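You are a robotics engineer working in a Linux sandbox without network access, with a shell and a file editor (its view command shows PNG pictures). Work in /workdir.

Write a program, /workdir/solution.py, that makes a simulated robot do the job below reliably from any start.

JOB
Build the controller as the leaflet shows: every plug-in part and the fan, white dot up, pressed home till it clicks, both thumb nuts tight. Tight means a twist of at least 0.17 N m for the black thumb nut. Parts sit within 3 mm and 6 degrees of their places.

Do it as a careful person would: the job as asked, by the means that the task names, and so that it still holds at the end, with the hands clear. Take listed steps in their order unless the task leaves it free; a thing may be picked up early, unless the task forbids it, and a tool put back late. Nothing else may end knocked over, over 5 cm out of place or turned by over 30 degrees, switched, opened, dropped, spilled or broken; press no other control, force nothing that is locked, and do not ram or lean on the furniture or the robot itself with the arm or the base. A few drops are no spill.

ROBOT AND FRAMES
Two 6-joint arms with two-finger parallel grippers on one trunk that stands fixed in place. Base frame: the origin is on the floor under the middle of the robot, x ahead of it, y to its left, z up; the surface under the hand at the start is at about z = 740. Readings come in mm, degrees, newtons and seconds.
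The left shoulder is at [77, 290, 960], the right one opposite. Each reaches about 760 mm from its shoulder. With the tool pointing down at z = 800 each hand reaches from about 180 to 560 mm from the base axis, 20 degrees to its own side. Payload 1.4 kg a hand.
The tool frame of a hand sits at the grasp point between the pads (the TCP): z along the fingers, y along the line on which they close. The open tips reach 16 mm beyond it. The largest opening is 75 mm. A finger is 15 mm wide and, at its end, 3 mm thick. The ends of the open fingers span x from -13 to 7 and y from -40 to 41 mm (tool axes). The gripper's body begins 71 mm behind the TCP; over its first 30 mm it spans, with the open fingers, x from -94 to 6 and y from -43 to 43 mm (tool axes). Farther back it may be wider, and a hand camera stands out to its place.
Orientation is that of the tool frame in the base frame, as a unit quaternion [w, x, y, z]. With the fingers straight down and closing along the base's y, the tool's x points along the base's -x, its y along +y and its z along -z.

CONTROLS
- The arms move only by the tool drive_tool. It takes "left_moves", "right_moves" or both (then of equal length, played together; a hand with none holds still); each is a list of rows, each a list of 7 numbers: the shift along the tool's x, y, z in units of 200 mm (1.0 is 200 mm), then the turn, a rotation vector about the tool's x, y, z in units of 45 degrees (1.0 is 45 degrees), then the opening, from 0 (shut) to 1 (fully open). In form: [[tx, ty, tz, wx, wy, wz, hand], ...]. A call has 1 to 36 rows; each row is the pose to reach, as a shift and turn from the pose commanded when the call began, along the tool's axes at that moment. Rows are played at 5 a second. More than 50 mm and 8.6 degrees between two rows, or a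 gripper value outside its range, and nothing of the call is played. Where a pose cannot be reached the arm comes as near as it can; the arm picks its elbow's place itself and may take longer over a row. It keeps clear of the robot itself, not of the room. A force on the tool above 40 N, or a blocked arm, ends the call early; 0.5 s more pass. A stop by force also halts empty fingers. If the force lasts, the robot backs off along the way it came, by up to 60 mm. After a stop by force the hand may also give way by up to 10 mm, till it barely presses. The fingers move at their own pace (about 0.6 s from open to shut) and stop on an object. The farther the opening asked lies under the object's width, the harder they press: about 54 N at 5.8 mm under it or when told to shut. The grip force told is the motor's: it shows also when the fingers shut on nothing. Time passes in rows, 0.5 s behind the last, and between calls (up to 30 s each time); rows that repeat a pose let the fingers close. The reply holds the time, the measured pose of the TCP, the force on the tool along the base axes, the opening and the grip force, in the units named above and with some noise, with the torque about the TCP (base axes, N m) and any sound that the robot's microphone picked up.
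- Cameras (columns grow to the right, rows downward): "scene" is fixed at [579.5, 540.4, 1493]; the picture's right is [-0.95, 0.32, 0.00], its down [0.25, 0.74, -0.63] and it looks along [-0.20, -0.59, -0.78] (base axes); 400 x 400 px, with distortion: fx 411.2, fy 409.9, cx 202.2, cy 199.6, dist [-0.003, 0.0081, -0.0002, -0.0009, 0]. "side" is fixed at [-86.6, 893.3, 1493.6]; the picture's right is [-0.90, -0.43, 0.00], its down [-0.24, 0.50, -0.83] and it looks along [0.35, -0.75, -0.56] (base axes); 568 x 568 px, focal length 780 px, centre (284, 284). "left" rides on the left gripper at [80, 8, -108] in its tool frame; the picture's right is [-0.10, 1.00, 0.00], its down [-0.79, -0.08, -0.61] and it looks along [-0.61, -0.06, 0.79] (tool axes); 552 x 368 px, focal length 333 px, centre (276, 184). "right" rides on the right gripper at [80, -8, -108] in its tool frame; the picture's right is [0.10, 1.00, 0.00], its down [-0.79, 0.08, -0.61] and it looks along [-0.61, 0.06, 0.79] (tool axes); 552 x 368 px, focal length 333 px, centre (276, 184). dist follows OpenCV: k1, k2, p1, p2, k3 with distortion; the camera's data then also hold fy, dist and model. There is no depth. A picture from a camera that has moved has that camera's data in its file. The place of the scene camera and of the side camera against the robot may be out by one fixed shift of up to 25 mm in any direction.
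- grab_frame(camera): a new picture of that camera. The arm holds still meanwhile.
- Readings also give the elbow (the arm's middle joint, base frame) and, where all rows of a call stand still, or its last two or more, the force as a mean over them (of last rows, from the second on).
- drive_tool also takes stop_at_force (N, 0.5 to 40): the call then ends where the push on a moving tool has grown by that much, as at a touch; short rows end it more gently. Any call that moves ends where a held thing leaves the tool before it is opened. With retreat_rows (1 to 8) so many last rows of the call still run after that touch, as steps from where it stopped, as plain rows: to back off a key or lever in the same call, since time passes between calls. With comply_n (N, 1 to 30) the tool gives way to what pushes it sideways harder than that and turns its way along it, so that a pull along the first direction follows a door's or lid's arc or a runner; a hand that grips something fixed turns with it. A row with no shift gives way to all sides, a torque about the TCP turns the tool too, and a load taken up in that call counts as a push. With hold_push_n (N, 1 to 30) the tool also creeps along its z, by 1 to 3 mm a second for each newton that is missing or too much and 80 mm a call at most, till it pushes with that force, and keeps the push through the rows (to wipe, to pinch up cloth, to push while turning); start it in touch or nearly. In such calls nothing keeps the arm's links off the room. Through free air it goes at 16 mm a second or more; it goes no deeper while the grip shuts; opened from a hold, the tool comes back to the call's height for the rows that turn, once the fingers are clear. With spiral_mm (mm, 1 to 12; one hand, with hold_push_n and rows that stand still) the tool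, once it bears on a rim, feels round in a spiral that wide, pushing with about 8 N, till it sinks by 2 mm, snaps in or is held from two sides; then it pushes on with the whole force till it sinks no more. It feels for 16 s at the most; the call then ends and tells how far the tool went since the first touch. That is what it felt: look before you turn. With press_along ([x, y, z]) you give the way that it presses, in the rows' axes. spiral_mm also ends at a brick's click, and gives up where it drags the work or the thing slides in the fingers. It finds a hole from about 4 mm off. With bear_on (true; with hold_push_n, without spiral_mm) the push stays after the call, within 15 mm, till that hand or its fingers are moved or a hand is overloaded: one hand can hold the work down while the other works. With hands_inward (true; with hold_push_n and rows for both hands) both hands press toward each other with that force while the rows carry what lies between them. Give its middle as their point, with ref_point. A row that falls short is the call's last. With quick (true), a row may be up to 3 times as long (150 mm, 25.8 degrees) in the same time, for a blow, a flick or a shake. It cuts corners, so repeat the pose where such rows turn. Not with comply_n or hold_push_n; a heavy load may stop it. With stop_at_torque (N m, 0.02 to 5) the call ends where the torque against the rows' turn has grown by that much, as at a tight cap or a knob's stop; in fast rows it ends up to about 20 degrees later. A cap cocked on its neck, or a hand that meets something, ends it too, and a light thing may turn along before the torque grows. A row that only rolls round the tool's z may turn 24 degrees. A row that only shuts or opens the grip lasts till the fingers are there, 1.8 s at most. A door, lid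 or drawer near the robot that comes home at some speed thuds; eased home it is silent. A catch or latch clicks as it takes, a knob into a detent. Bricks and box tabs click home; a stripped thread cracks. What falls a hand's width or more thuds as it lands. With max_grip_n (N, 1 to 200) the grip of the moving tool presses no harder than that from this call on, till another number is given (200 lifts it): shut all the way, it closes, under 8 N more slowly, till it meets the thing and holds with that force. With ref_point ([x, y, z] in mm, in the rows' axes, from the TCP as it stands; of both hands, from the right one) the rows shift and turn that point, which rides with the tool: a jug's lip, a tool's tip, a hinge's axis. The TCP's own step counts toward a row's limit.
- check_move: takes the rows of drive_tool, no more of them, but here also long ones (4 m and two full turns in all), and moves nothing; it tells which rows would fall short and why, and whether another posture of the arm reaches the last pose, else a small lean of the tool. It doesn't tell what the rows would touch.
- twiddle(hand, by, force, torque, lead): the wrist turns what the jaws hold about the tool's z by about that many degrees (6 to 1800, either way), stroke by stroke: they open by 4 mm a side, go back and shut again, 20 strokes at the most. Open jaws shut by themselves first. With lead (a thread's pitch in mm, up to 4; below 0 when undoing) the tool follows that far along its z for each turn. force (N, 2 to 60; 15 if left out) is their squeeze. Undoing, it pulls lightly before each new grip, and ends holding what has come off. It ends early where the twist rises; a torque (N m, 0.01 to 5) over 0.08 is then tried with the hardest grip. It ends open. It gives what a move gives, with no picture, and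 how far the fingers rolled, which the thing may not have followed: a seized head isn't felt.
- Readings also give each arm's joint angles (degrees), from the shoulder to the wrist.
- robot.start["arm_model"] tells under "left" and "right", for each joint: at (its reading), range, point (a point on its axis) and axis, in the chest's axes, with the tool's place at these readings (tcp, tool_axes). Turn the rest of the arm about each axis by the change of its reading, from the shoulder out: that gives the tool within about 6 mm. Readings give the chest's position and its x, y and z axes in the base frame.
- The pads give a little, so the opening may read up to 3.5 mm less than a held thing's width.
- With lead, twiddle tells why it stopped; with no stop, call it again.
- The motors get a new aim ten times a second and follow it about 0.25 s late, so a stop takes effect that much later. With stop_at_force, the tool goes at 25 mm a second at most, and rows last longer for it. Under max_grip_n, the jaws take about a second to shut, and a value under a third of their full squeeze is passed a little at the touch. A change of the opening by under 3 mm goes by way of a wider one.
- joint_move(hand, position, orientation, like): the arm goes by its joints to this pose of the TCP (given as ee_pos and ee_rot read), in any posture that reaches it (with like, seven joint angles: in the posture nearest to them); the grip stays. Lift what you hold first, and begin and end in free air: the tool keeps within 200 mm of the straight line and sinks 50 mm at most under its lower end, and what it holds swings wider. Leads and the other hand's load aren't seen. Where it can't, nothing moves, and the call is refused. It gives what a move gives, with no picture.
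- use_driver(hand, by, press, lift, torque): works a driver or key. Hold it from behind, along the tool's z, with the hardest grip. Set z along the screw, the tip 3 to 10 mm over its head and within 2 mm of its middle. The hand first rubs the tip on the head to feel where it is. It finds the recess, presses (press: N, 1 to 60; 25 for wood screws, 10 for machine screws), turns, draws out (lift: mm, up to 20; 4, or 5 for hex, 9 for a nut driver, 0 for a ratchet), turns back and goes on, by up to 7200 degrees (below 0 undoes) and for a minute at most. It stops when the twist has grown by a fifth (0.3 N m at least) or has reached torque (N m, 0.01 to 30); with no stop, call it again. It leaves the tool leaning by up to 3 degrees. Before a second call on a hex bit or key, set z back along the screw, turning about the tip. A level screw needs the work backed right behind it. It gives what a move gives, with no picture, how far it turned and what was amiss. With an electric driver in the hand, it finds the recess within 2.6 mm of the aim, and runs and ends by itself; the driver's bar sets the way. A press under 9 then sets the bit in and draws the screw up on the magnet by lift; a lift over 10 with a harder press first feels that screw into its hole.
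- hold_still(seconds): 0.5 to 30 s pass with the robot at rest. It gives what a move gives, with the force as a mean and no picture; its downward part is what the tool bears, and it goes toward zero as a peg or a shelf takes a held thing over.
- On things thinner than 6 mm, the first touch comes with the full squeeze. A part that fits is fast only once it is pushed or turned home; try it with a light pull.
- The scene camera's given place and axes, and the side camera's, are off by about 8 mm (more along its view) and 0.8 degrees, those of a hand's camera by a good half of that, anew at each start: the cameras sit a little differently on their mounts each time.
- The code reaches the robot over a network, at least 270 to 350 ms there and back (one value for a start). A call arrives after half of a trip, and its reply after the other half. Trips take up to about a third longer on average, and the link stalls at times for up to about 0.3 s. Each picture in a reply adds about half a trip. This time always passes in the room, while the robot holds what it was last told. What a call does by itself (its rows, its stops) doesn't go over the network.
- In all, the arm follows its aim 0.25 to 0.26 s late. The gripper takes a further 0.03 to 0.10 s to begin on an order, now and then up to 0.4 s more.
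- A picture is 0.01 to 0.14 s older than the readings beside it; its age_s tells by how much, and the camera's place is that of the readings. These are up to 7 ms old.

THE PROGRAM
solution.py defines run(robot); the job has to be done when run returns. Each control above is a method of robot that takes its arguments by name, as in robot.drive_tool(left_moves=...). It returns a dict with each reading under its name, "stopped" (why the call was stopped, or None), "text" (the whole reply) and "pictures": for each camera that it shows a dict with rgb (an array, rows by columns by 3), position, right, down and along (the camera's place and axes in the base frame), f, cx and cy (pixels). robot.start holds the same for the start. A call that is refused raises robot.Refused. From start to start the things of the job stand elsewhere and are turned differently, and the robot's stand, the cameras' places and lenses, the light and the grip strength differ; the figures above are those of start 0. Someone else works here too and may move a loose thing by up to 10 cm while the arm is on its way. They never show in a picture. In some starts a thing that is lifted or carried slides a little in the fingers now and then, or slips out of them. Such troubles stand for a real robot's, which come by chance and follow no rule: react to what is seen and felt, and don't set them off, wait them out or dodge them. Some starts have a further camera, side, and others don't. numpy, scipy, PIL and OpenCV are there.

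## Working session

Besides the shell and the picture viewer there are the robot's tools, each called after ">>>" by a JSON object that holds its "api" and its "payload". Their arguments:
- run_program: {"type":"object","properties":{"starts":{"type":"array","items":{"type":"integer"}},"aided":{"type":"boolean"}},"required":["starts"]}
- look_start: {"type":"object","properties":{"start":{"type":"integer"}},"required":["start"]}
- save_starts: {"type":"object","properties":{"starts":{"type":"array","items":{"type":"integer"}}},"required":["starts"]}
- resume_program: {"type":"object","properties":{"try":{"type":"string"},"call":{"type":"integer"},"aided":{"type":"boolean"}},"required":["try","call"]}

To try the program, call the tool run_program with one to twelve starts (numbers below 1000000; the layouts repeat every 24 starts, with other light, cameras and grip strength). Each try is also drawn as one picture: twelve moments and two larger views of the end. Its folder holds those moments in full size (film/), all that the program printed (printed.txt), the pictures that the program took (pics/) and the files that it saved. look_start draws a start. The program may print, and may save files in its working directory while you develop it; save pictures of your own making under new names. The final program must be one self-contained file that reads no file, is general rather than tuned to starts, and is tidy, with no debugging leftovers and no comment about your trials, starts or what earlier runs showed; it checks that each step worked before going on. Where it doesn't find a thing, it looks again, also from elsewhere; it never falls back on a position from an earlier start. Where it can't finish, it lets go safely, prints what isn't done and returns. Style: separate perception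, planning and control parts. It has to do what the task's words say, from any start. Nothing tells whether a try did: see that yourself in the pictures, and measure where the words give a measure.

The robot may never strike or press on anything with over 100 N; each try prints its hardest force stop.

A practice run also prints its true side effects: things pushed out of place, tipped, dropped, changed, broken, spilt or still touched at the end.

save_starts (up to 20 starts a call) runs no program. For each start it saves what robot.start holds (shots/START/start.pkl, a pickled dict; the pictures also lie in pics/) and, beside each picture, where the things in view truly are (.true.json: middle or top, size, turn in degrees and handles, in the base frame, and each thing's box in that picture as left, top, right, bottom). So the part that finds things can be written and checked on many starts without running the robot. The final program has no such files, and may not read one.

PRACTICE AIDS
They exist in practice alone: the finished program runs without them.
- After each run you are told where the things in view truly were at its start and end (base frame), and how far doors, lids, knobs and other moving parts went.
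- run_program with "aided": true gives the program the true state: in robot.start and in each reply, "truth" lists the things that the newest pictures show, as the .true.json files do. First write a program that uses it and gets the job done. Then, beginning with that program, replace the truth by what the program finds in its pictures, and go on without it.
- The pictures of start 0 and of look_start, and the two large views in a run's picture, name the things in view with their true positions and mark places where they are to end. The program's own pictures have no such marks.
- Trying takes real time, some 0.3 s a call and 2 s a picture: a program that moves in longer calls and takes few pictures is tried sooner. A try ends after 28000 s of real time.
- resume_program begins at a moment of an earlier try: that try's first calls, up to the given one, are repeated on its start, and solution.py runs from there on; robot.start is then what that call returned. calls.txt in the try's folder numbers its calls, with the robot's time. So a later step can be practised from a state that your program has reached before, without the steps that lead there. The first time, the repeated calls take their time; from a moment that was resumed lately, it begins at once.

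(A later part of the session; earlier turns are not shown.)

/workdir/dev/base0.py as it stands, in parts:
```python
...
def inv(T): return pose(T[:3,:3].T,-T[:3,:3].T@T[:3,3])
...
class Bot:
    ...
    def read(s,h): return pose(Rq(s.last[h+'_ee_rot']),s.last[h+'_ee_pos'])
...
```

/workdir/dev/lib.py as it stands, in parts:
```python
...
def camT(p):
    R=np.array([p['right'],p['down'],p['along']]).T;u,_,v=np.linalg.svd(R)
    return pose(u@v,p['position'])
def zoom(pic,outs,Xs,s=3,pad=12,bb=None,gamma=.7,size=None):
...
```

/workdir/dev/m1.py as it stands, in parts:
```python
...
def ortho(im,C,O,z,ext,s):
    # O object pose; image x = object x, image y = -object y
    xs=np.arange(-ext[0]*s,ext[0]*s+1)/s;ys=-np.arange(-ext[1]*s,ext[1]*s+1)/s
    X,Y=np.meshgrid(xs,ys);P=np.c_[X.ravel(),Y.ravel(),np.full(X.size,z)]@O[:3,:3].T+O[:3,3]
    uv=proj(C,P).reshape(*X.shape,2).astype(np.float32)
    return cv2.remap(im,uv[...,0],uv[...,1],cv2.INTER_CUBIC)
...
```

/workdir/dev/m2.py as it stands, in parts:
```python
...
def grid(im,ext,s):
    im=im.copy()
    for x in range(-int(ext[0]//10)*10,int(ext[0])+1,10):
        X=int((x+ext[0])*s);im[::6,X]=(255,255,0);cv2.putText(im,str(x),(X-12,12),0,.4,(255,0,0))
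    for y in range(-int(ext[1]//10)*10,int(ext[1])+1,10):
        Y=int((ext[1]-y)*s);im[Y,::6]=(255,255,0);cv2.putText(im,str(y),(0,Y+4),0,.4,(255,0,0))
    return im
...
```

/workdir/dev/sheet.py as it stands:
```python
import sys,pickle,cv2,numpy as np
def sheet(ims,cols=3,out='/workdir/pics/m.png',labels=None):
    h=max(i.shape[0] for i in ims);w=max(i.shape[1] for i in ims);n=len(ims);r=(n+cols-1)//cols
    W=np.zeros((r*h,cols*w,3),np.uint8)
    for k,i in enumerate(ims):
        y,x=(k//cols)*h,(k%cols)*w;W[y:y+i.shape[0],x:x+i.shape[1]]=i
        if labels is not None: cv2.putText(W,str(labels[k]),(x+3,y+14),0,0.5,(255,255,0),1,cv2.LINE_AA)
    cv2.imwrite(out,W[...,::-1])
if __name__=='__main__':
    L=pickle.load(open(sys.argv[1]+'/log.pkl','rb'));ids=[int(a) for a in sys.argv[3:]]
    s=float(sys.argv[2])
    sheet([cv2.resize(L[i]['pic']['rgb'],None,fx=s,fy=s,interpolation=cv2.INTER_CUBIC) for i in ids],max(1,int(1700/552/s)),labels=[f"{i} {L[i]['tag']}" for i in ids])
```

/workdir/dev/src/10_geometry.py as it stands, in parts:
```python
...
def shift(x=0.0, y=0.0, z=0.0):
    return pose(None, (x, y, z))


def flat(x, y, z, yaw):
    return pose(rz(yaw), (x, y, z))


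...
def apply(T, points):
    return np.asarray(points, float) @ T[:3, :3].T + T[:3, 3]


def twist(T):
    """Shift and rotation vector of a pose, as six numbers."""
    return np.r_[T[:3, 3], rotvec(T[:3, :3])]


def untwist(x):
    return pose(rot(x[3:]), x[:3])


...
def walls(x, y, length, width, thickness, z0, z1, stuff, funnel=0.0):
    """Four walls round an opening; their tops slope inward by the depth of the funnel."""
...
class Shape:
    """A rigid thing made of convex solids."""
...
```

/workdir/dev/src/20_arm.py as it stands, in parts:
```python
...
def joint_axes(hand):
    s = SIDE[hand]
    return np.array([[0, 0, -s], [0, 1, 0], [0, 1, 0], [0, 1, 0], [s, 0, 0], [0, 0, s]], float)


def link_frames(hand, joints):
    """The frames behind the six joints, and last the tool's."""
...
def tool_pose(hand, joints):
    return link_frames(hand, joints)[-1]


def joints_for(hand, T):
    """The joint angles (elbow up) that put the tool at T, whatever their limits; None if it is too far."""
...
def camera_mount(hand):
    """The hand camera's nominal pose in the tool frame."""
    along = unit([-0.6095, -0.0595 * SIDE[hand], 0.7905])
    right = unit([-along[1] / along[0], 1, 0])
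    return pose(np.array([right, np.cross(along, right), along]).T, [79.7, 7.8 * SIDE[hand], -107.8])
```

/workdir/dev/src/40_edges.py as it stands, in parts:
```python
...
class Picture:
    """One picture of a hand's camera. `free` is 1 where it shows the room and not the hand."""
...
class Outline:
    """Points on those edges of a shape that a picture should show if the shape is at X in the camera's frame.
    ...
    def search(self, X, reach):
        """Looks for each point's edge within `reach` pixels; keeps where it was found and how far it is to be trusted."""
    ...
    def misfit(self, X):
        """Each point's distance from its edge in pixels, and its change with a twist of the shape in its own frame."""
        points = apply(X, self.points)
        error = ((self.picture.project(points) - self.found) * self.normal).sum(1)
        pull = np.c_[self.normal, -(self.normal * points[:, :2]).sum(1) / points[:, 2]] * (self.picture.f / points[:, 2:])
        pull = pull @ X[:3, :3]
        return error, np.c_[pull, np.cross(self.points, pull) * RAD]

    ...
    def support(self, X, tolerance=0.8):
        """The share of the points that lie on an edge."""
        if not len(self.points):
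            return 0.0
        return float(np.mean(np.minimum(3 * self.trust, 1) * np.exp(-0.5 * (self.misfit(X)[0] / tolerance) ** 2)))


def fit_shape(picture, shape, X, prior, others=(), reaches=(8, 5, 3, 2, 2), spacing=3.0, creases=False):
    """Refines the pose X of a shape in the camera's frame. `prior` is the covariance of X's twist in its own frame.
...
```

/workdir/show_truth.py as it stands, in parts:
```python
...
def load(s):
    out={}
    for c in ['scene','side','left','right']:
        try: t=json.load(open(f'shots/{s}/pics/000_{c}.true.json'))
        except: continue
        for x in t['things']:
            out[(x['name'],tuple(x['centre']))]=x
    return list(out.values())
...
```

View /workdir/pics/m.png

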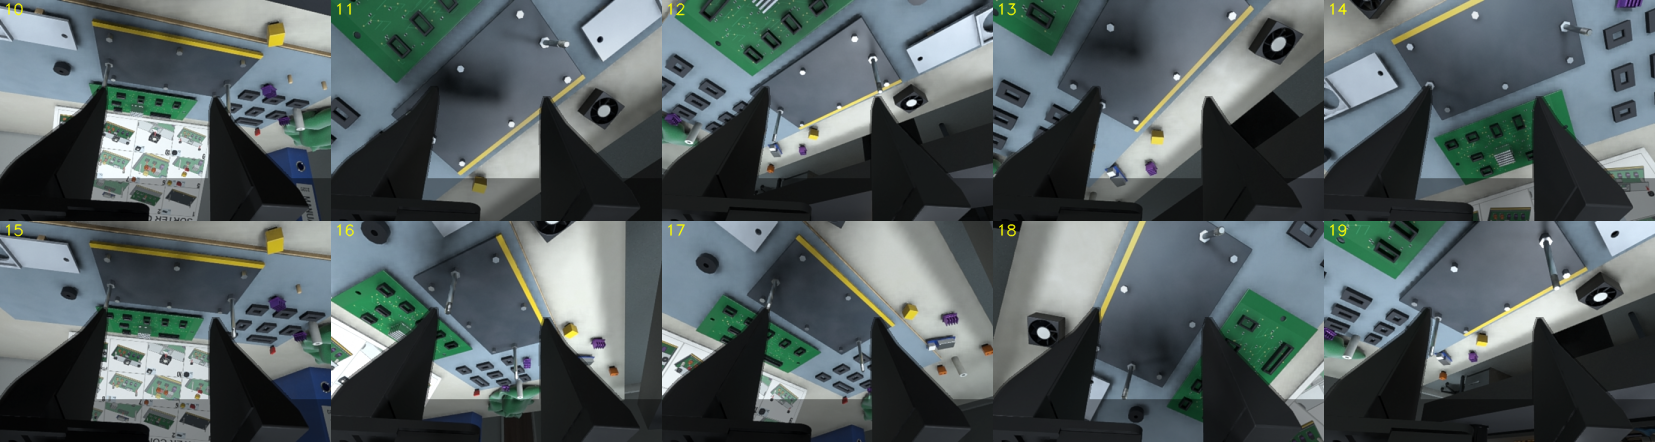

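```bash
cd /workdir; cat > dev/m4.py <<'E'
from lib import *
from m2 import fit_rect
def getpics(run):
    L=pickle.load(open(f'/workdir/runs/{run}/log.pkl','rb'));M={h:np.load(f'/workdir/dev/mask_{run}_{h}.npy').astype(np.float32) for h in HANDS}
    for l in L:
        l['P']=Picture(l['pic']);l['P'].free=M[l['cam']];l['C0']=camT(l['pic'])
    return L
def fit_dims(build,par,free,views,iters=3,reach=2,creases=False,pri=None,verbose=True,others=lambda v:()):
    """views: dicts with P, X, optional prior covariance; joint fit of dims and poses"""
    for it in range(iters):
        S=build(par);D=[]
        for k in free:
            p=dict(par);p[k]+=0.01;D.append((build(p).corners-S.corners)/0.01)
        D=np.array(D);Ht=np.eye(len(free))*1.0;gt=np.zeros(len(free));E=[]
        for v in views:
            cov=v.get('cov',np.diag([400.]*3+[25.]*3))
            X0=v.get('X0',v['X'])
            X,H,o=fit_shape(v['P'],S,v['X'],cov,others(v),reaches=(reach,reach),creases=creases,spacing=2);v['X']=X;v['o']=o;v['H']=H
            e,J=o.misfit(X);a,b=S.edges[o.edge,0],S.edges[o.edge,1]
            dP=D[:,a]*(1-o.share)[None,:,None]+D[:,b]*o.share[None,:,None]
            Jp=(dP*J[None,:,:3]).sum(2).T;w=o.trust/(1+(e/.7)**2)**2
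            A=(J*w[:,None]).T@J+np.linalg.inv(cov);B=(J*w[:,None]).T@Jp;Ai=np.linalg.inv(A)
            Ht+=(Jp*w[:,None]).T@Jp-B.T@Ai@B;gt+=-(Jp*w[:,None]).T@e+B.T@Ai@((J*w[:,None]).T@e);E.append(e[o.trust>.3])
        d=np.linalg.solve(Ht,gt)
        for k,x in zip(free,d): par[k]+=x
        E=np.concatenate(E)
    if verbose: print('med',np.median(np.abs(E)).round(3),'mean',np.median(E).round(3),len(E),{k:round(float(par[k]),2) for k in free})
    return par
SK=dict(d1=(-66,-31,'d'),d2=(-30,-31,'d'),d3=(6,-31,'d'),t1=(44,-35,'t'),t2=(80,-35,'t'),f=(54,2.5,'f'),r=(52,36,'r'),p=(-44,34.5,'p'))
bp=dict(L=204,W=112,T=1.6,h=7,w=2.4,fun=2.4,dl=13,dw=21.5,tl=17.5,tw=13.5,fl=19,fw=9.5,rl=18,rw=14,pl=47.5,pw=13,hx=92,hy=6,hd=7,sx=10,sy=12,sl=26,sw=26,sh=20)
for k,v in SK.items(): bp[k+'x'],bp[k+'y']=v[:2]
def board(p):
    s=[box(0,0,p['L'],p['W'],-p['T'],0,GREEN),box(p['sx'],p['sy'],p['sl'],p['sw'],0,p['sh'],METAL)]
    for k,v in SK.items(): s+=walls(p[k+'x'],p[k+'y'],p[v[2]+'l'],p[v[2]+'w'],p['w'],0,p['h'],BLACK,p['fun'])
    s+=[rod(e*p['hx'],p['hy'],p['hd'],0,.02,HOLE,12) for e in(1,-1)]
    return Shape(s)
if __name__=='__main__':
    V=[];S=board(bp)
    for run,c in(('005_start0',[551,-105]),('006_start3',[501,-55]),('006_start13',[501,-105])):
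        L=getpics(run);O=flat(*c,758.6,-90)
        for i,l in enumerate(L):
            if l['tag']!='board': continue
            P=l['P'];t=time.time()
            best=None
            for dx in(-14,0,14):
              for dy in(-14,0,14):
                X=inv(l['C0'])@O@shift(dx,dy);o=Outline(P,S,X,spacing=5);o.search(X,12)
                X,H,o=fit_shape(P,S,X,np.diag([100,100,36,4,4,4.]),reaches=(14,9,5,3),spacing=5)
                if best is None or o.support(X,1.2)>best[0]: best=(o.support(X,1.2),X)
            X,H,o=fit_shape(P,S,best[1],np.diag([400.]*3+[25.]*3),reaches=(3,2))
            print(run,i,l['cam'],round(o.support(X),2),len(o.points),twist(inv(l['C0'])@O@inv(X)),round(time.time()-t,1))
            if o.support(X)>.5: V.append(dict(P=P,X=X,run=run,i=i))
    free=[k for k in bp if k not in('L','W')]
    fit_dims(board,bp,free,V,5)
    pickle.dump((bp,[(v['run'],v['i'],v['X'],v['H']) for v in V]),open('dev/board.pkl','wb'))
    sheet([zoom(v['P'],[v['o']],[v['X']],size=(820,480)) for v in (V[0],V[8])],2)
E
rm -f pics/m.png; python3 dev/m4.py
```

```text
005_start0 0 right 0.67 784 [ 2.2   0.43  2.58  0.79 -0.92 -2.71] 1.0
005_start0 1 right 0.7 756 [ 2.12  2.45  2.69  2.21 -0.52 -2.13] 1.0
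005_start0 2 right 0.73 603 [-6.86 -7.83  5.62 -2.13  0.09 -1.4 ] 0.6
006_start3 0 right 0.74 616 [  3.06 -16.45   9.58  -2.05   2.07   0.22] 0.7
006_start3 1 right 0.74 534 [ 2.68 -7.54 -0.12  0.38  1.18  0.89] 0.6
006_start3 2 right 0.72 715 [ 0.25 -2.14  8.84  1.86 -0.94 -1.21] 0.8
006_start3 3 right 0.8 507 [-3.26 -6.93  2.45  1.87  1.18 -0.43] 1.1
006_start3 4 right 0.72 729 [-1.51 -2.37  7.8   1.91 -0.63 -0.86] 0.9
006_start3 5 right 0.66 917 [-2.29 -2.51  4.81  1.84 -0.18 -0.04] 1.0
006_start3 6 right 0.74 664 [ 4.7   0.69  7.02  1.5  -1.46 -1.13] 0.7
006_start3 7 right 0.75 680 [-0.44 -0.99  7.74  1.26 -0.84 -0.29] 0.8
006_start3 8 right 0.77 675 [-0.   -2.22  7.76  1.26 -0.81 -0.59] 0.6
006_start3 9 right 0.78 595 [-1.22 -4.08  8.8   1.57 -0.84 -1.08] 0.7
006_start3 30 left 0.76 544 [ 3.74 -6.41  6.42 -0.62  2.12  1.39] 0.7
006_start3 31 left 0.69 681 [ 3.65 -5.55  6.32 -0.51  2.33  1.39] 1.4
006_start3 32 left 0.65 569 [ 2.37  0.16  1.8   2.83  0.6  -0.97] 0.7
006_start3 33 left 0.75 508 [ 3.32 -4.45  4.61  1.14  2.27  1.13] 0.7
006_start3 34 left 0.76 522 [ 2.72 -6.45  8.79 -1.34  2.05  1.29] 0.5
006_start13 0 right 0.73 577 [ 5.94 -2.12 -4.34 -0.36 -1.33  1.42] 1.0
006_start13 1 right 0.71 632 [ 8.25  2.94  0.34  0.51 -1.38  1.91] 0.9
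006_start13 2 right 0.76 588 [ 4.04 -1.81  0.2   0.28 -0.99  2.46] 0.8
006_start13 3 right 0.74 565 [ 4.35 -0.08  1.49  0.14 -1.05  2.53] 0.8
006_start13 4 right 0.78 583 [ 4.41 -6.97 -0.85 -0.96 -1.43  2.11] 0.8
006_start13 5 right 0.74 546 [ 5.07 -3.65 -4.04 -0.54 -1.02  1.48] 0.8
006_start13 6 right 0.68 624 [ 6.44 -1.44  0.69 -0.43 -1.15  2.12] 0.8
006_start13 7 right 0.79 640 [ 3.26 -4.82 -2.75 -0.68 -1.17  1.95] 0.9
006_start13 8 right 0.8 529 [ 3.39 -3.69 -2.18 -0.25 -1.03  2.44] 0.8
006_start13 9 right 0.73 515 [ 7.48 -2.75 -4.   -0.2  -1.59  1.41] 0.7
006_start13 30 left 0.77 470 [-10.28  -4.1    6.36  -2.75   3.15  -0.31] 0.6
006_start13 31 left 0.78 563 [-9.71 -3.17  6.48 -2.65  3.17 -0.31] 0.8
006_start13 32 left 0.78 499 [-9.14 -6.1   6.26 -3.35  3.02 -0.85] 0.7
006_start13 33 left 0.69 501 [-4.38  2.22  8.14  1.05  2.67 -0.28] 0.7
006_start13 34 left 0.81 512 [-8.81 -4.65  6.99 -3.1   3.21 -0.67] 0.7
med 0.173 mean 0.024 28017 {'T': 1.54, 'h': 6.99, 'w': 2.17, 'fun': 0.73, 'dl': 13.5, 'dw': 21.59, 'tl': 17.46, 'tw': 13.51, 'fl': 19.43, 'fw': 9.91, 'rl': 18.45, 'rw': 14.27, 'pl': 47.69, 'pw': 13.48, 'hx': 92.23, 'hy': 5.77, 'hd': 6.87, 'sx': 10.15, 'sy': 10.46, 'sl': 26.05, 'sw': 24.6, 'sh': 20.22, 'd1x': -66.14, 'd1y': -32.14, 'd2x': -29.99, 'd2y': -32.12, 'd3x': 6.19, 'd3y': -32.08, 't1x': 44.31, 't1y': -36.11, 't2x': 80.39, 't2y': -36.09, 'fx': 54.37, 'fy': 2.29, 'rx': 52.36, 'ry': 36.62, 'px': -44.08, 'py': 34.58}
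```

View /workdir/pics/m.png

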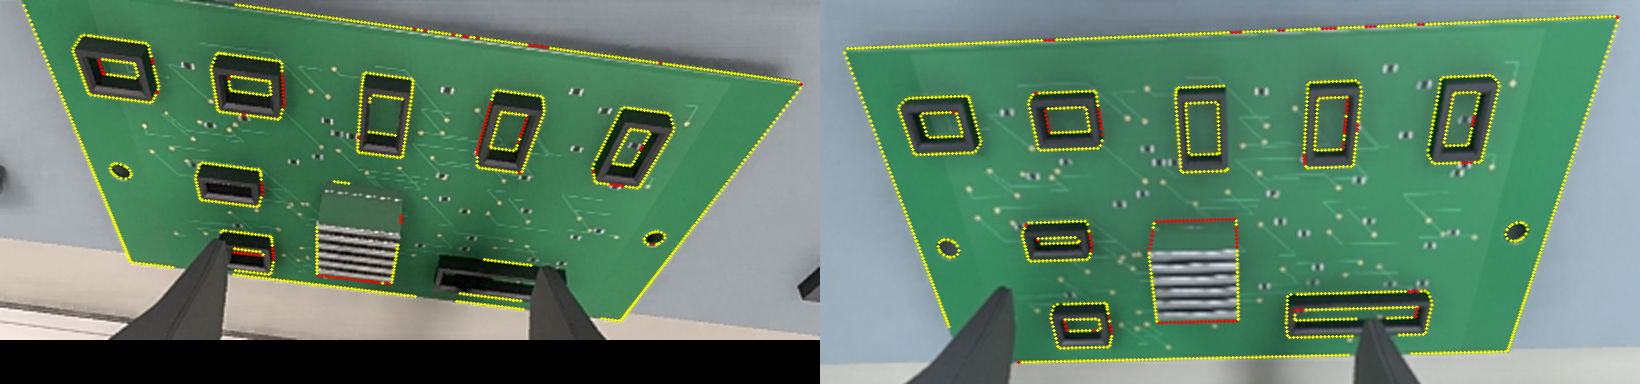

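```bash
cd /workdir; cat > dev/m5.py <<'E'
from m4 import *
from m1 import ortho
from m2 import grid
def cam_model(h,q,x): return tool_pose(h,q+x[:6])@camera_mount(h)@untwist(x[6:12])
def calib(h,obs,pr=np.r_[[2.]*6,[2.5]*3,[.3]*3]):
    def res(x):
        r=[x/pr]
        for q,O,X,H in obs:
            e=twist(inv(X)@inv(cam_model(h,q,x))@O)
            Cv=np.linalg.inv(H/0.5+np.eye(6)*1e-3)+np.diag([.3]*3+[.1]*3)**2
            r.append(np.linalg.cholesky(np.linalg.inv(Cv)).T@e)
        return np.concatenate(r)
    return least_squares(res,np.zeros(12),loss='soft_l1').x
RUNS=(('005_start0',[551,-105]),('006_start3',[501,-55]),('006_start13',[501,-105]))
if __name__=='__main__':
    bp,B=pickle.load(open('dev/board.pkl','rb'));out={}
    for run,c in RUNS[1:]:
        L=getpics(run);O=flat(*c,758.6,-90)
        for h in HANDS:
            obs=[(L[i]['q'][h],O,X,H) for r,i,X,H in B if r==run and L[i]['cam']==h]
            x=calib(h,obs);out[run,h]=x
            E=np.array([twist(inv(X)@inv(cam_model(h,q,x))@O) for q,O,X,H in obs])
            print(run,h,x,'rms',np.sqrt((E**2).mean(0)))
    pickle.dump(out,open('dev/cal0.pkl','wb'))
    run='006_start3';L=getpics(run);O=flat(361,-23,749,-90);ims=[]
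    for i,z in((12,6),(14,6)):
        C=cam_model('right',L[i]['q']['right'],out[run,'right'])
        ims.append(grid(ortho(L[i]['pic']['rgb'],C,O,z,(120,75),3.4),(120,75),3.4))
    i=20;C=cam_model('right',L[i]['q']['right'],out[run,'right']);ims.append(grid(ortho(L[i]['pic']['rgb'],C,flat(327,-259,757,-90),3,(120,45),3.4),(120,45),3.4))
    for i in [k for k,l in enumerate(L) if l['tag']=='holders'][:3]:
        C=cam_model('left',L[i]['q']['left'],out[run,'left']);ims.append(grid(ortho(L[i]['pic']['rgb'],C,flat(411,177,749,-90),6,(135,150),3),(135,150),3))
    a=ims[:3];h=max(i.shape[1] for i in a)
    ims=[np.vstack([a[0],a[2]]),ims[3]]
    sheet(ims,2)
E
rm -f pics/m.png; python3 dev/m5.py
```

```text
006_start3 left [0.24 1.13 0.28 0.07 2.24 0.76 3.6  4.83 0.86 0.11 0.2  0.03] rms [0.47 0.77 1.36 0.33 0.16 0.11]
006_start3 right [-1.02  0.25  0.37  0.74 -1.24 -0.82  4.68 -3.39  4.58  0.12 -0.13 -0.27] rms [1.16 0.57 0.98 0.3  0.09 0.29]
006_start13 left [ 1.06 -0.72  1.18 -2.16  2.94  3.23  1.05 -2.89  3.06 -0.92 -0.1  -0.19] rms [0.55 0.59 0.56 0.1  0.04 0.12]
006_start13 right [-0.27 -0.48  1.45 -1.59 -0.33  2.02  0.89 -0.83 -2.61  0.07  0.06  0.05] rms [1.21 1.15 0.72 0.21 0.16 0.16]
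```

View /workdir/pics/m.png

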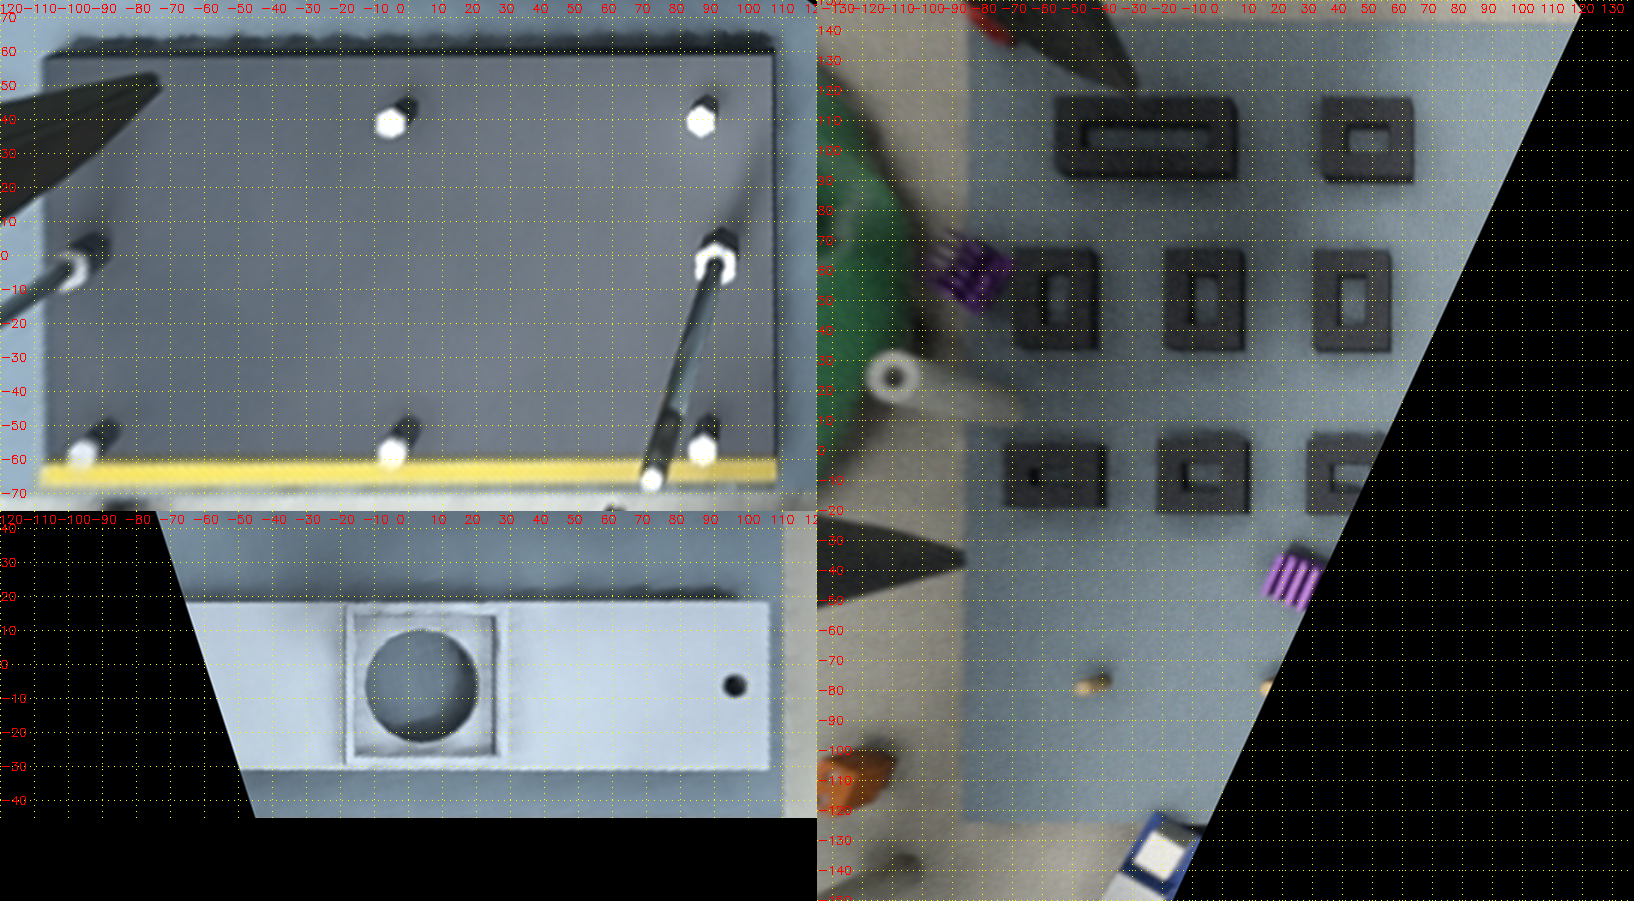

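```bash
cd /workdir; cat > dev/m6.py <<'E'
from m5 import *
ap=dict(L=216,W=126,T=6,sw=7,sx=92,sy=48,sd=9,sh=10,px=92,py=6,pd=11.5,ph=10,rd=6,rh=73,st=0.1)
def base(p):
    s=[box(0,0,p['L'],p['W'],-p['T'],0,GREY),box(0,-p['W']/2+p['sw']/2,p['L'],p['sw'],0,p['st'],YELLOW)]
    s+=[rod(i*p['sx'],j*p['sy'],p['sd'],0,p['sh'],METAL,6,30) for i in(-1,0,1) for j in(1,-1)]
    for i in(1,-1): s+=[rod(i*p['px'],p['py'],p['pd'],0,p['ph'],METAL,6,30),rod(i*p['px'],p['py'],p['rd'],p['ph'],p['rh'],METAL,12)]
    return Shape(s)
gp=dict(L=204,W=50,T=3,hx=92,hd=7,cd=34,fl=46,fw=2.5,fh=6,fun=.5)
def bridge(p):
    return Shape([box(0,0,p['L'],p['W'],-p['T'],0,WHITE),rod(0,0,p['cd'],0,.02,OTHER,24)]+[rod(e*p['hx'],0,p['hd'],0,.02,HOLE,12) for e in(1,-1)]+walls(0,0,p['fl'],p['fl'],p['fw'],0,p['fh'],WHITE,p['fun']))
HO=dict(a=(-255,42,33,26),b=(-205,42,30,26),c=(-155,42,30,26),d=(-255,100,26,34),e=(-205,100,26,34),f=(-155,100,26,34),g=(-225,154,60,26),h=(-150,154,30,28))
hp=dict(H=6,w=8.5,fun=.5)
for k,v in HO.items():
    for n,x in zip('xylw',v): hp[k+n]=x
def holders(p): return Shape(sum([walls(p[k+'x'],p[k+'y'],p[k+'l'],p[k+'w'],p['w'],0,p['H'],BLACK,p['fun']) for k in HO],[]))
def multi(P,S,X0,cov,span=8,**k):
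    best=None
    for dx in(-span,0,span):
        for dy in(-span,0,span):
            X,H,o=fit_shape(P,S,X0@shift(dx,dy),cov,reaches=(9,5,3,2),spacing=4,**k)
            sc=o.support(X)*min(len(o.points),100)
            if best is None or sc>best[0]: best=(sc,X)
    return fit_shape(P,S,best[1],np.diag([400.]*3+[25.]*3),reaches=(2,2),**k)
if __name__=='__main__':
    cal=pickle.load(open('dev/cal0.pkl','rb'));out={};ims=[]
    for name,build,par,fix,off in(('base',base,ap,('L','W','st'),(0,0,6)),('bridge',bridge,gp,('L','W'),(236,-34,11)),('holders',holders,hp,('ax','ay','by','cx'),(0,0,0))):
        V=[];S=build(par)
        for run,c in RUNS[1:]:
            L=getpics(run);O=flat(c[0]-140,c[1]+32,749,-90)@shift(*off)
            for i,l in enumerate(L):
                if l['tag']!=name: continue
                h=l['cam'];X=inv(cam_model(h,l['q'][h],cal[run,h]))@O
                X,H,o=multi(l['P'],S,X,np.diag([25,25,9,.3,.3,.5]))
                print(round(o.support(X),2),end=' ')
                if o.support(X)>.3: V.append(dict(P=l['P'],X=X,run=run,i=i))
        print()
        fit_dims(build,par,[k for k in par if k not in fix],V,3,reach=3);fit_dims(build,par,[k for k in par if k not in fix],V,3)
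        out[name]=(par,[(v['run'],v['i'],v['X'],v['H']) for v in V])
        ims+=[zoom(v['P'],[v['o']],[v['X']],size=(800,400)) for v in (V[1],V[-2])]
    pickle.dump(out,open('dev/others.pkl','wb'));sheet(ims,2)
E
rm -f pics/m.png; python3 dev/m6.py
```

```text
0.71 0.76 0.79 0.74 0.74 0.68 0.69 0.7 0.74 0.69 0.74 0.79 0.75 0.67 0.66 0.63 0.8 0.61 0.76 0.79 0.68 0.71 0.71 0.76 0.8 0.65 0.75 0.76 0.69 0.74 0.77 0.78 0.8 0.66 0.66 0.68 
med 0.174 mean 0.021 21547 {'T': 6.99, 'sw': 6.36, 'sx': 91.34, 'sy': 47.73, 'sd': 8.11, 'sh': 9.07, 'px': 92.41, 'py': 6.37, 'pd': 11.64, 'ph': 9.11, 'rd': 5.82, 'rh': 71.01}
med 0.139 mean 0.002 21076 {'T': 7.07, 'sw': 6.33, 'sx': 90.59, 'sy': 47.42, 'sd': 7.59, 'sh': 8.93, 'px': 92.45, 'py': 6.43, 'pd': 11.77, 'ph': 8.88, 'rd': 5.81, 'rh': 70.59}
0.98 0.92 0.86 0.92 0.93 0.94 0.98 0.88 
med 0.114 mean -0.003 2508 {'T': 1.9, 'hx': 91.97, 'hd': 6.99, 'cd': 33.78, 'fl': 46.51, 'fw': 3.16, 'fh': 5.82, 'fun': 1.12}
med 0.097 mean -0.0 2625 {'T': 1.32, 'hx': 91.97, 'hd': 7.05, 'cd': 33.8, 'fl': 46.57, 'fw': 3.29, 'fh': 5.84, 'fun': 1.38}
0.76 0.76 0.67 0.72 0.68 0.66 0.78 0.72 0.69 0.62 0.7 0.75 
med 0.132 mean -0.005 8197 {'H': 5.93, 'w': 8.27, 'fun': 0.72, 'al': 31.48, 'aw': 26.0, 'bx': -205.04, 'bl': 29.48, 'bw': 26.2, 'cy': 42.19, 'cl': 29.54, 'cw': 25.89, 'dx': -254.87, 'dy': 99.89, 'dl': 25.61, 'dw': 33.5, 'ex': -204.92, 'ey': 99.8, 'el': 25.55, 'ew': 33.49, 'fx': -154.92, 'fy': 99.72, 'fl': 25.57, 'fw': 33.5, 'gx': -224.76, 'gy': 154.74, 'gl': 59.44, 'gw': 25.58, 'hx': -149.83, 'hy': 154.65, 'hl': 30.55, 'hw': 26.53}
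med 0.123 mean -0.011 7874 {'H': 5.98, 'w': 8.25, 'fun': 0.74, 'al': 31.46, 'aw': 25.95, 'bx': -205.03, 'bl': 29.45, 'bw': 26.44, 'cy': 42.35, 'cl': 29.52, 'cw': 25.83, 'dx': -254.89, 'dy': 99.91, 'dl': 25.58, 'dw': 33.46, 'ex': -204.94, 'ey': 99.82, 'el': 25.51, 'ew': 33.46, 'fx': -154.96, 'fy': 99.76, 'fl': 25.53, 'fw': 33.47, 'gx': -224.8, 'gy': 154.73, 'gl': 59.39, 'gw': 25.54, 'hx': -149.92, 'hy': 154.64, 'hl': 30.5, 'hw': 26.47}
```

View /workdir/pics/m.png

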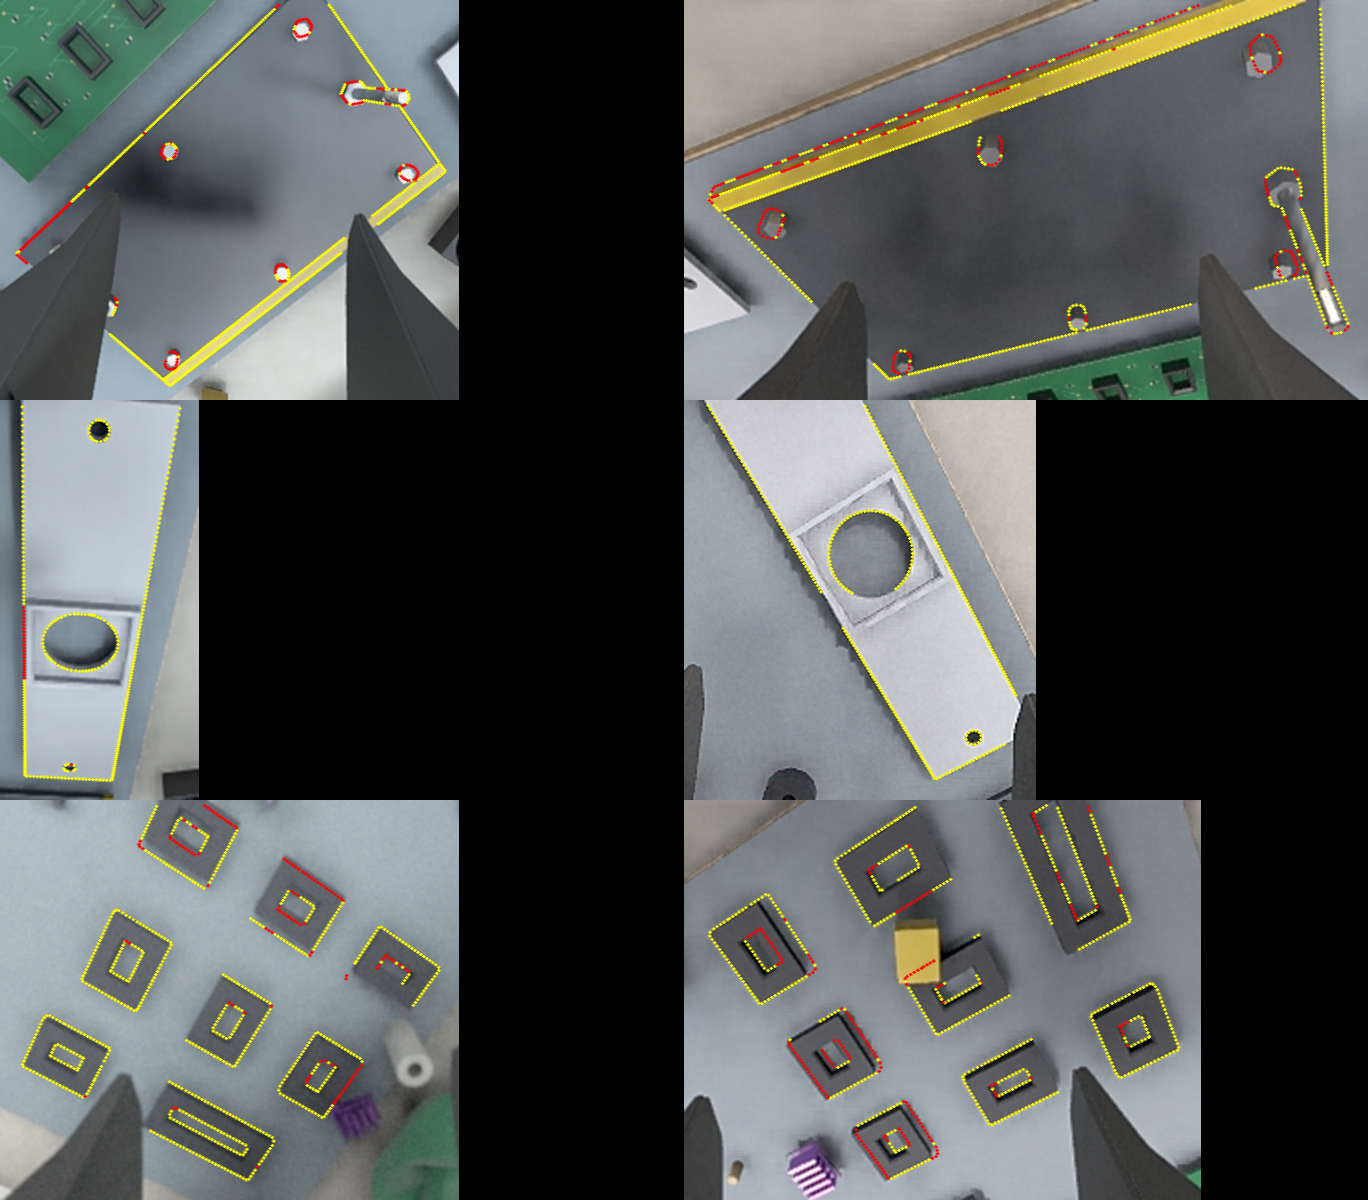

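```bash
cd /workdir; python3 - <<'E'
import re
s=open('dev/m6.py').read()
s=s.replace("T=6,sw=7,sx=92,sy=48,sd=9,sh=10,px=92,py=6,pd=11.5,ph=10,rd=6,rh=73,st=0.1","T=7,sw=6,sx=90,sy=47,sd=8,sh=8,px=92,py=6,pd=11.5,ph=8,rd=6,rh=71,st=0.1,sb=4,so=.1,sl=216")
s=s.replace("box(0,-p['W']/2+p['sw']/2,p['L'],p['sw'],0,p['st'],YELLOW)","box(0,-p['W']/2+p['sw']/2-p['so'],p['sl']+.1,p['sw'],-p['sb'],p['st'],YELLOW)")
s=s.replace("a=(-255,42,33,26),b=(-205,42,30,26),c=(-155,42,30,26)","a=(-255,42,29.5,25.5),b=(-205,42,29.5,25.5),c=(-155,42,31.5,21.5)".replace(',42,',',45,'))
s=s.replace("('ax','ay','by','cx')","('dx','dy','fx','fy')").replace("('L','W','st')","('L','W')").replace("(0,0,6)","(0,0,8)")
s=s.replace("ims+=[zoom(v['P'],[v['o']],[v['X']],size=(800,400)) for v in (V[1],V[-2])]","ims+=[zoom(v['P'],[v['o']],[v['X']],size=(800,400)) for v in (V[1],V[-2]) if name!='bridge']")
open('dev/m6.py','w').write(s)
E
rm -f pics/m.png; python3 dev/m6.py | grep med | sed -n '2p;6p'
cat > dev/m7.py <<'E'
from m6 import *
bp,B=pickle.load(open('dev/board.pkl','rb'));OT=pickle.load(open('dev/others.pkl','rb'))
def torque(h,q):
    F=link_frames(h,q);A=joint_axes(h)
    ms=[(1,[0,0,132],1.5),(2,[122,0,50],1.0),(3,[20,0,-50],.45),(4,[0,0,-20],.4),(5,[0,0,-70],.7)]
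    t=np.zeros(6)
    for k,c,m in ms:
        p=apply(F[k],c)
        for j in range(k+1): t[j]+=np.cross(p-F[j][:3,3],[0,0,-9.81*m])@(F[j][:3,:3]@A[j])/1000
    return t
DATA={}
for run,c in RUNS[1:]:
    L=getpics(run);M=flat(c[0]-140,c[1]+32,749,-90)
    for name,off,lst in(('board',(32,140,9.6),B),('base',(0,0,8),OT['base'][1]),('bridge',(236,-34,11),OT['bridge'][1]),('holders',(0,0,0),OT['holders'][1])):
        for r,i,X,H in lst:
            if r==run:
                h=L[i]['cam'];q=L[i]['q'][h];qr=joints_for(h,L[i]['C0']@inv(camera_mount(h)))
                DATA.setdefault((run,h),[]).append(dict(name=name,q=qr,q2=q,qc=joints_for(h,L[i]['cmd'][h]),qp=L[i-1]['q'][h],O=M@shift(*off),X=X,H=H,t=torque(h,q),i=i))
if __name__=='__main__':
  for feats in('','g','gs','gsd','gsc','gscm'):
    print('==',feats)
    for key,D in DATA.items():
        h=key[1];names=['board','base','bridge','holders']
        def parts(x):
            E=[]
            for d in D:
                dq=x[:6].copy()
                if 'g' in feats: dq+=x[24:30]*d['t']
                if 's' in feats: dq+=x[30:36]*np.tanh(d['t']/.05)
                if 'd' in feats: dq+=x[36:42]*np.sign(d['q']-d['qp'])
                if 'c' in feats: dq+=x[36:42]*(d['q']-D[0]['q'])/100
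                if 'm' in feats: dq+=x[42:48]*np.sign(d['q']-d['qp'])
                k=names.index(d['name'])
                C=tool_pose(h,d['q']+dq)@camera_mount(h)@untwist(x[6:12])
                E.append(twist(inv(d['X'])@inv(C)@d['O']@shift(*x[12+3*k:15+3*k])))
            return np.array(E)
        Ws=[np.linalg.cholesky(np.linalg.inv(np.linalg.inv(d['H']/.5+np.eye(6)*1e-3)+np.diag([.3]*3+[.05]*3)**2)).T for d in D]
        pr=np.r_[[2.]*6,[3]*3,[.4]*3,[.5]*12,[.5]*6,[.5]*6,[.5]*12]
        r=least_squares(lambda x:np.r_[x/pr,np.concatenate([W@e for W,e in zip(Ws,parts(x))])],np.zeros(48),loss='soft_l1',max_nfev=25)
        x=r.x;print(key[0][4:],h[0],len(D),'cost',round(r.cost),'rms',np.sqrt((parts(x)**2).mean(0)),*( [x[:6],x[6:12],'\n   ',x[24:30],x[30:36],x[36:42],x[42:]] if feats in('gs','gscm') else []))
E
python3 dev/m7.py
```

```text
med 0.114 mean 0.006 18318 {'T': 6.88, 'sw': 5.97, 'sx': 88.44, 'sy': 47.24, 'sd': 7.6, 'sh': 8.96, 'px': 92.37, 'py': 6.09, 'pd': 11.65, 'ph': 9.22, 'rd': 5.79, 'rh': 70.22, 'st': 0.79, 'sb': 4.47, 'so': 0.26, 'sl': 215.88}
med 0.121 mean -0.004 7167 {'H': 6.01, 'w': 8.23, 'fun': 0.74, 'ax': -255.0, 'ay': 44.87, 'al': 31.57, 'aw': 27.05, 'bx': -204.93, 'by': 43.71, 'bl': 29.48, 'bw': 24.57, 'cx': -154.88, 'cy': 45.13, 'cl': 29.49, 'cw': 20.91, 'dl': 25.62, 'dw': 33.48, 'ex': -204.97, 'ey': 99.99, 'el': 25.52, 'ew': 33.45, 'fl': 25.5, 'fw': 33.44, 'gx': -224.99, 'gy': 154.87, 'gl': 59.42, 'gw': 25.52, 'hx': -150.12, 'hy': 154.81, 'hl': 30.47, 'hw': 26.42}
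== 
start3 r 24 cost 273 rms [1.06 0.72 0.99 0.39 0.37 0.19]
start3 l 19 cost 160 rms [0.95 0.91 0.99 0.17 0.24 0.15]
start13 r 24 cost 193 rms [0.75 0.64 0.71 0.36 0.27 0.19]
start13 l 19 cost 208 rms [0.65 0.96 0.74 0.24 0.22 0.18]
== g
start3 r 24 cost 250 rms [1.01 0.74 1.16 0.35 0.35 0.19]
start3 l 19 cost 142 rms [0.8  0.74 0.89 0.22 0.25 0.14]
start13 r 24 cost 190 rms [0.74 0.63 0.66 0.33 0.27 0.19]
start13 l 19 cost 197 rms [0.82 0.92 0.66 0.28 0.21 0.18]
== gs
start3 r 24 cost 241 rms [0.86 0.67 1.12 0.35 0.36 0.19] [-1.06  1.23 -1.    0.97 -1.45 -0.84] [ 4.46 -3.63  2.58 -0.07 -0.09 -0.28] 
    [ 0.   -0.06  0.16  0.11  0.42 -0.  ] [ 0.    0.07 -0.06  0.17 -0.21  0.  ] [0. 0. 0. 0. 0. 0.] [0. 0. 0. 0. 0. 0.]
start3 l 19 cost 142 rms [0.8  0.71 0.89 0.23 0.25 0.14] [ 0.11  1.62 -1.28  0.56  2.15  0.8 ] [ 4.24  2.74  0.56  0.1   0.09 -0.09] 
    [ 0.   -0.05  0.2   0.22 -0.99  0.  ] [ 0.    0.08 -0.07  0.05 -0.04  0.  ] [0. 0. 0. 0. 0. 0.] [0. 0. 0. 0. 0. 0.]
start13 r 24 cost 187 rms [0.74 0.59 0.66 0.33 0.28 0.19] [-0.46 -0.7   0.72 -1.21 -0.3   1.93] [ 1.3  -1.06 -1.9   0.04  0.08  0.08] 
    [-0.    0.03  0.03  0.07  0.28 -0.  ] [-0.   -0.04  0.04  0.08 -0.03  0.  ] [0. 0. 0. 0. 0. 0.] [0. 0. 0. 0. 0. 0.]
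start13 l 19 cost 201 rms [0.94 0.8  0.64 0.33 0.26 0.2 ] [ 1.   -1.59  1.57 -2.93  2.68  2.32] [ 0.88 -0.22  5.12 -0.81  0.55 -1.02] 
    [-0.    0.08  0.03 -0.07  0.6   0.  ] [ 0.   -0.41  0.39  0.15 -0.09  0.  ] [0. 0. 0. 0. 0. 0.] [0. 0. 0. 0. 0. 0.]
== gsd
start3 r 24 cost 225 rms [0.68 0.69 1.12 0.37 0.34 0.19]
start3 l 19 cost 155 rms [0.99 0.95 1.09 0.19 0.24 0.14]
start13 r 24 cost 176 rms [0.68 0.62 0.67 0.33 0.28 0.18]
start13 l 19 cost 306 rms [0.83 2.11 1.   0.56 0.5  0.23]
== gsc
start3 r 24 cost 237 rms [0.85 0.68 1.08 0.37 0.35 0.2 ]
start3 l 19 cost 138 rms [0.76 0.68 0.91 0.22 0.26 0.15]
start13 r 24 cost 181 rms [0.78 0.57 0.63 0.33 0.28 0.18]
start13 l 19 cost 193 rms [0.9  0.76 0.66 0.31 0.24 0.22]
== gscm
start3 r 24 cost 221 rms [0.65 0.68 1.09 0.38 0.33 0.19] [-1.03  1.36 -3.07  1.39 -1.47 -0.87] [ 4.48 -4.05  3.14 -0.07 -0.13 -0.21] 
    [ 0.   -0.05  0.46 -0.33  0.11 -0.  ] [-0.    0.07 -0.11  0.12 -0.17  0.  ] [ 0.18  0.64  0.57 -0.12 -0.16 -0.03] [-0.07 -0.06 -0.04 -0.08 -0.05 -0.02]
start3 l 19 cost 131 rms [0.72 0.72 0.87 0.2  0.25 0.14] [ 0.14  1.03 -1.55  0.64  2.28  0.83] [ 4.24  2.5   0.88  0.13  0.08 -0.1 ] 
    [ 0.    0.    0.23  0.41 -0.85 -0.  ] [-0.    0.06 -0.08 -0.01  0.06  0.  ] [ 0.37 -0.31  0.37  0.55  0.85  0.08] [-0.06  0.04  0.04  0.01 -0.06 -0.09]
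start13 r 24 cost 171 rms [0.72 0.6  0.61 0.32 0.28 0.18] [-0.41 -0.4   1.34 -1.61 -0.23  1.94] [ 1.45 -0.63 -2.45  0.05  0.07  0.06] 
    [-0.   -0.02 -0.06  0.46  0.25  0.  ] [-0.   -0.02  0.07  0.06 -0.09 -0.  ] [-0.17  0.09 -0.52  0.36 -0.21  0.08] [-0.01 -0.04 -0.   -0.02 -0.04 -0.11]
start13 l 19 cost 255 rms [0.71 1.51 0.76 0.49 0.39 0.22] [ 1.21 -0.07  0.6  -2.83  2.66  1.96] [ 0.13  0.96  1.97 -0.95  0.99 -1.39] 
    [-0.   -0.04  0.19 -0.37  0.26 -0.  ] [-0.   -0.08  0.48 -0.16 -0.14 -0.  ] [ 0.21  0.22 -0.76  0.08 -0.29  0.14] [-0.02  0.01  0.06  0.04 -0.06 -0.12]
```

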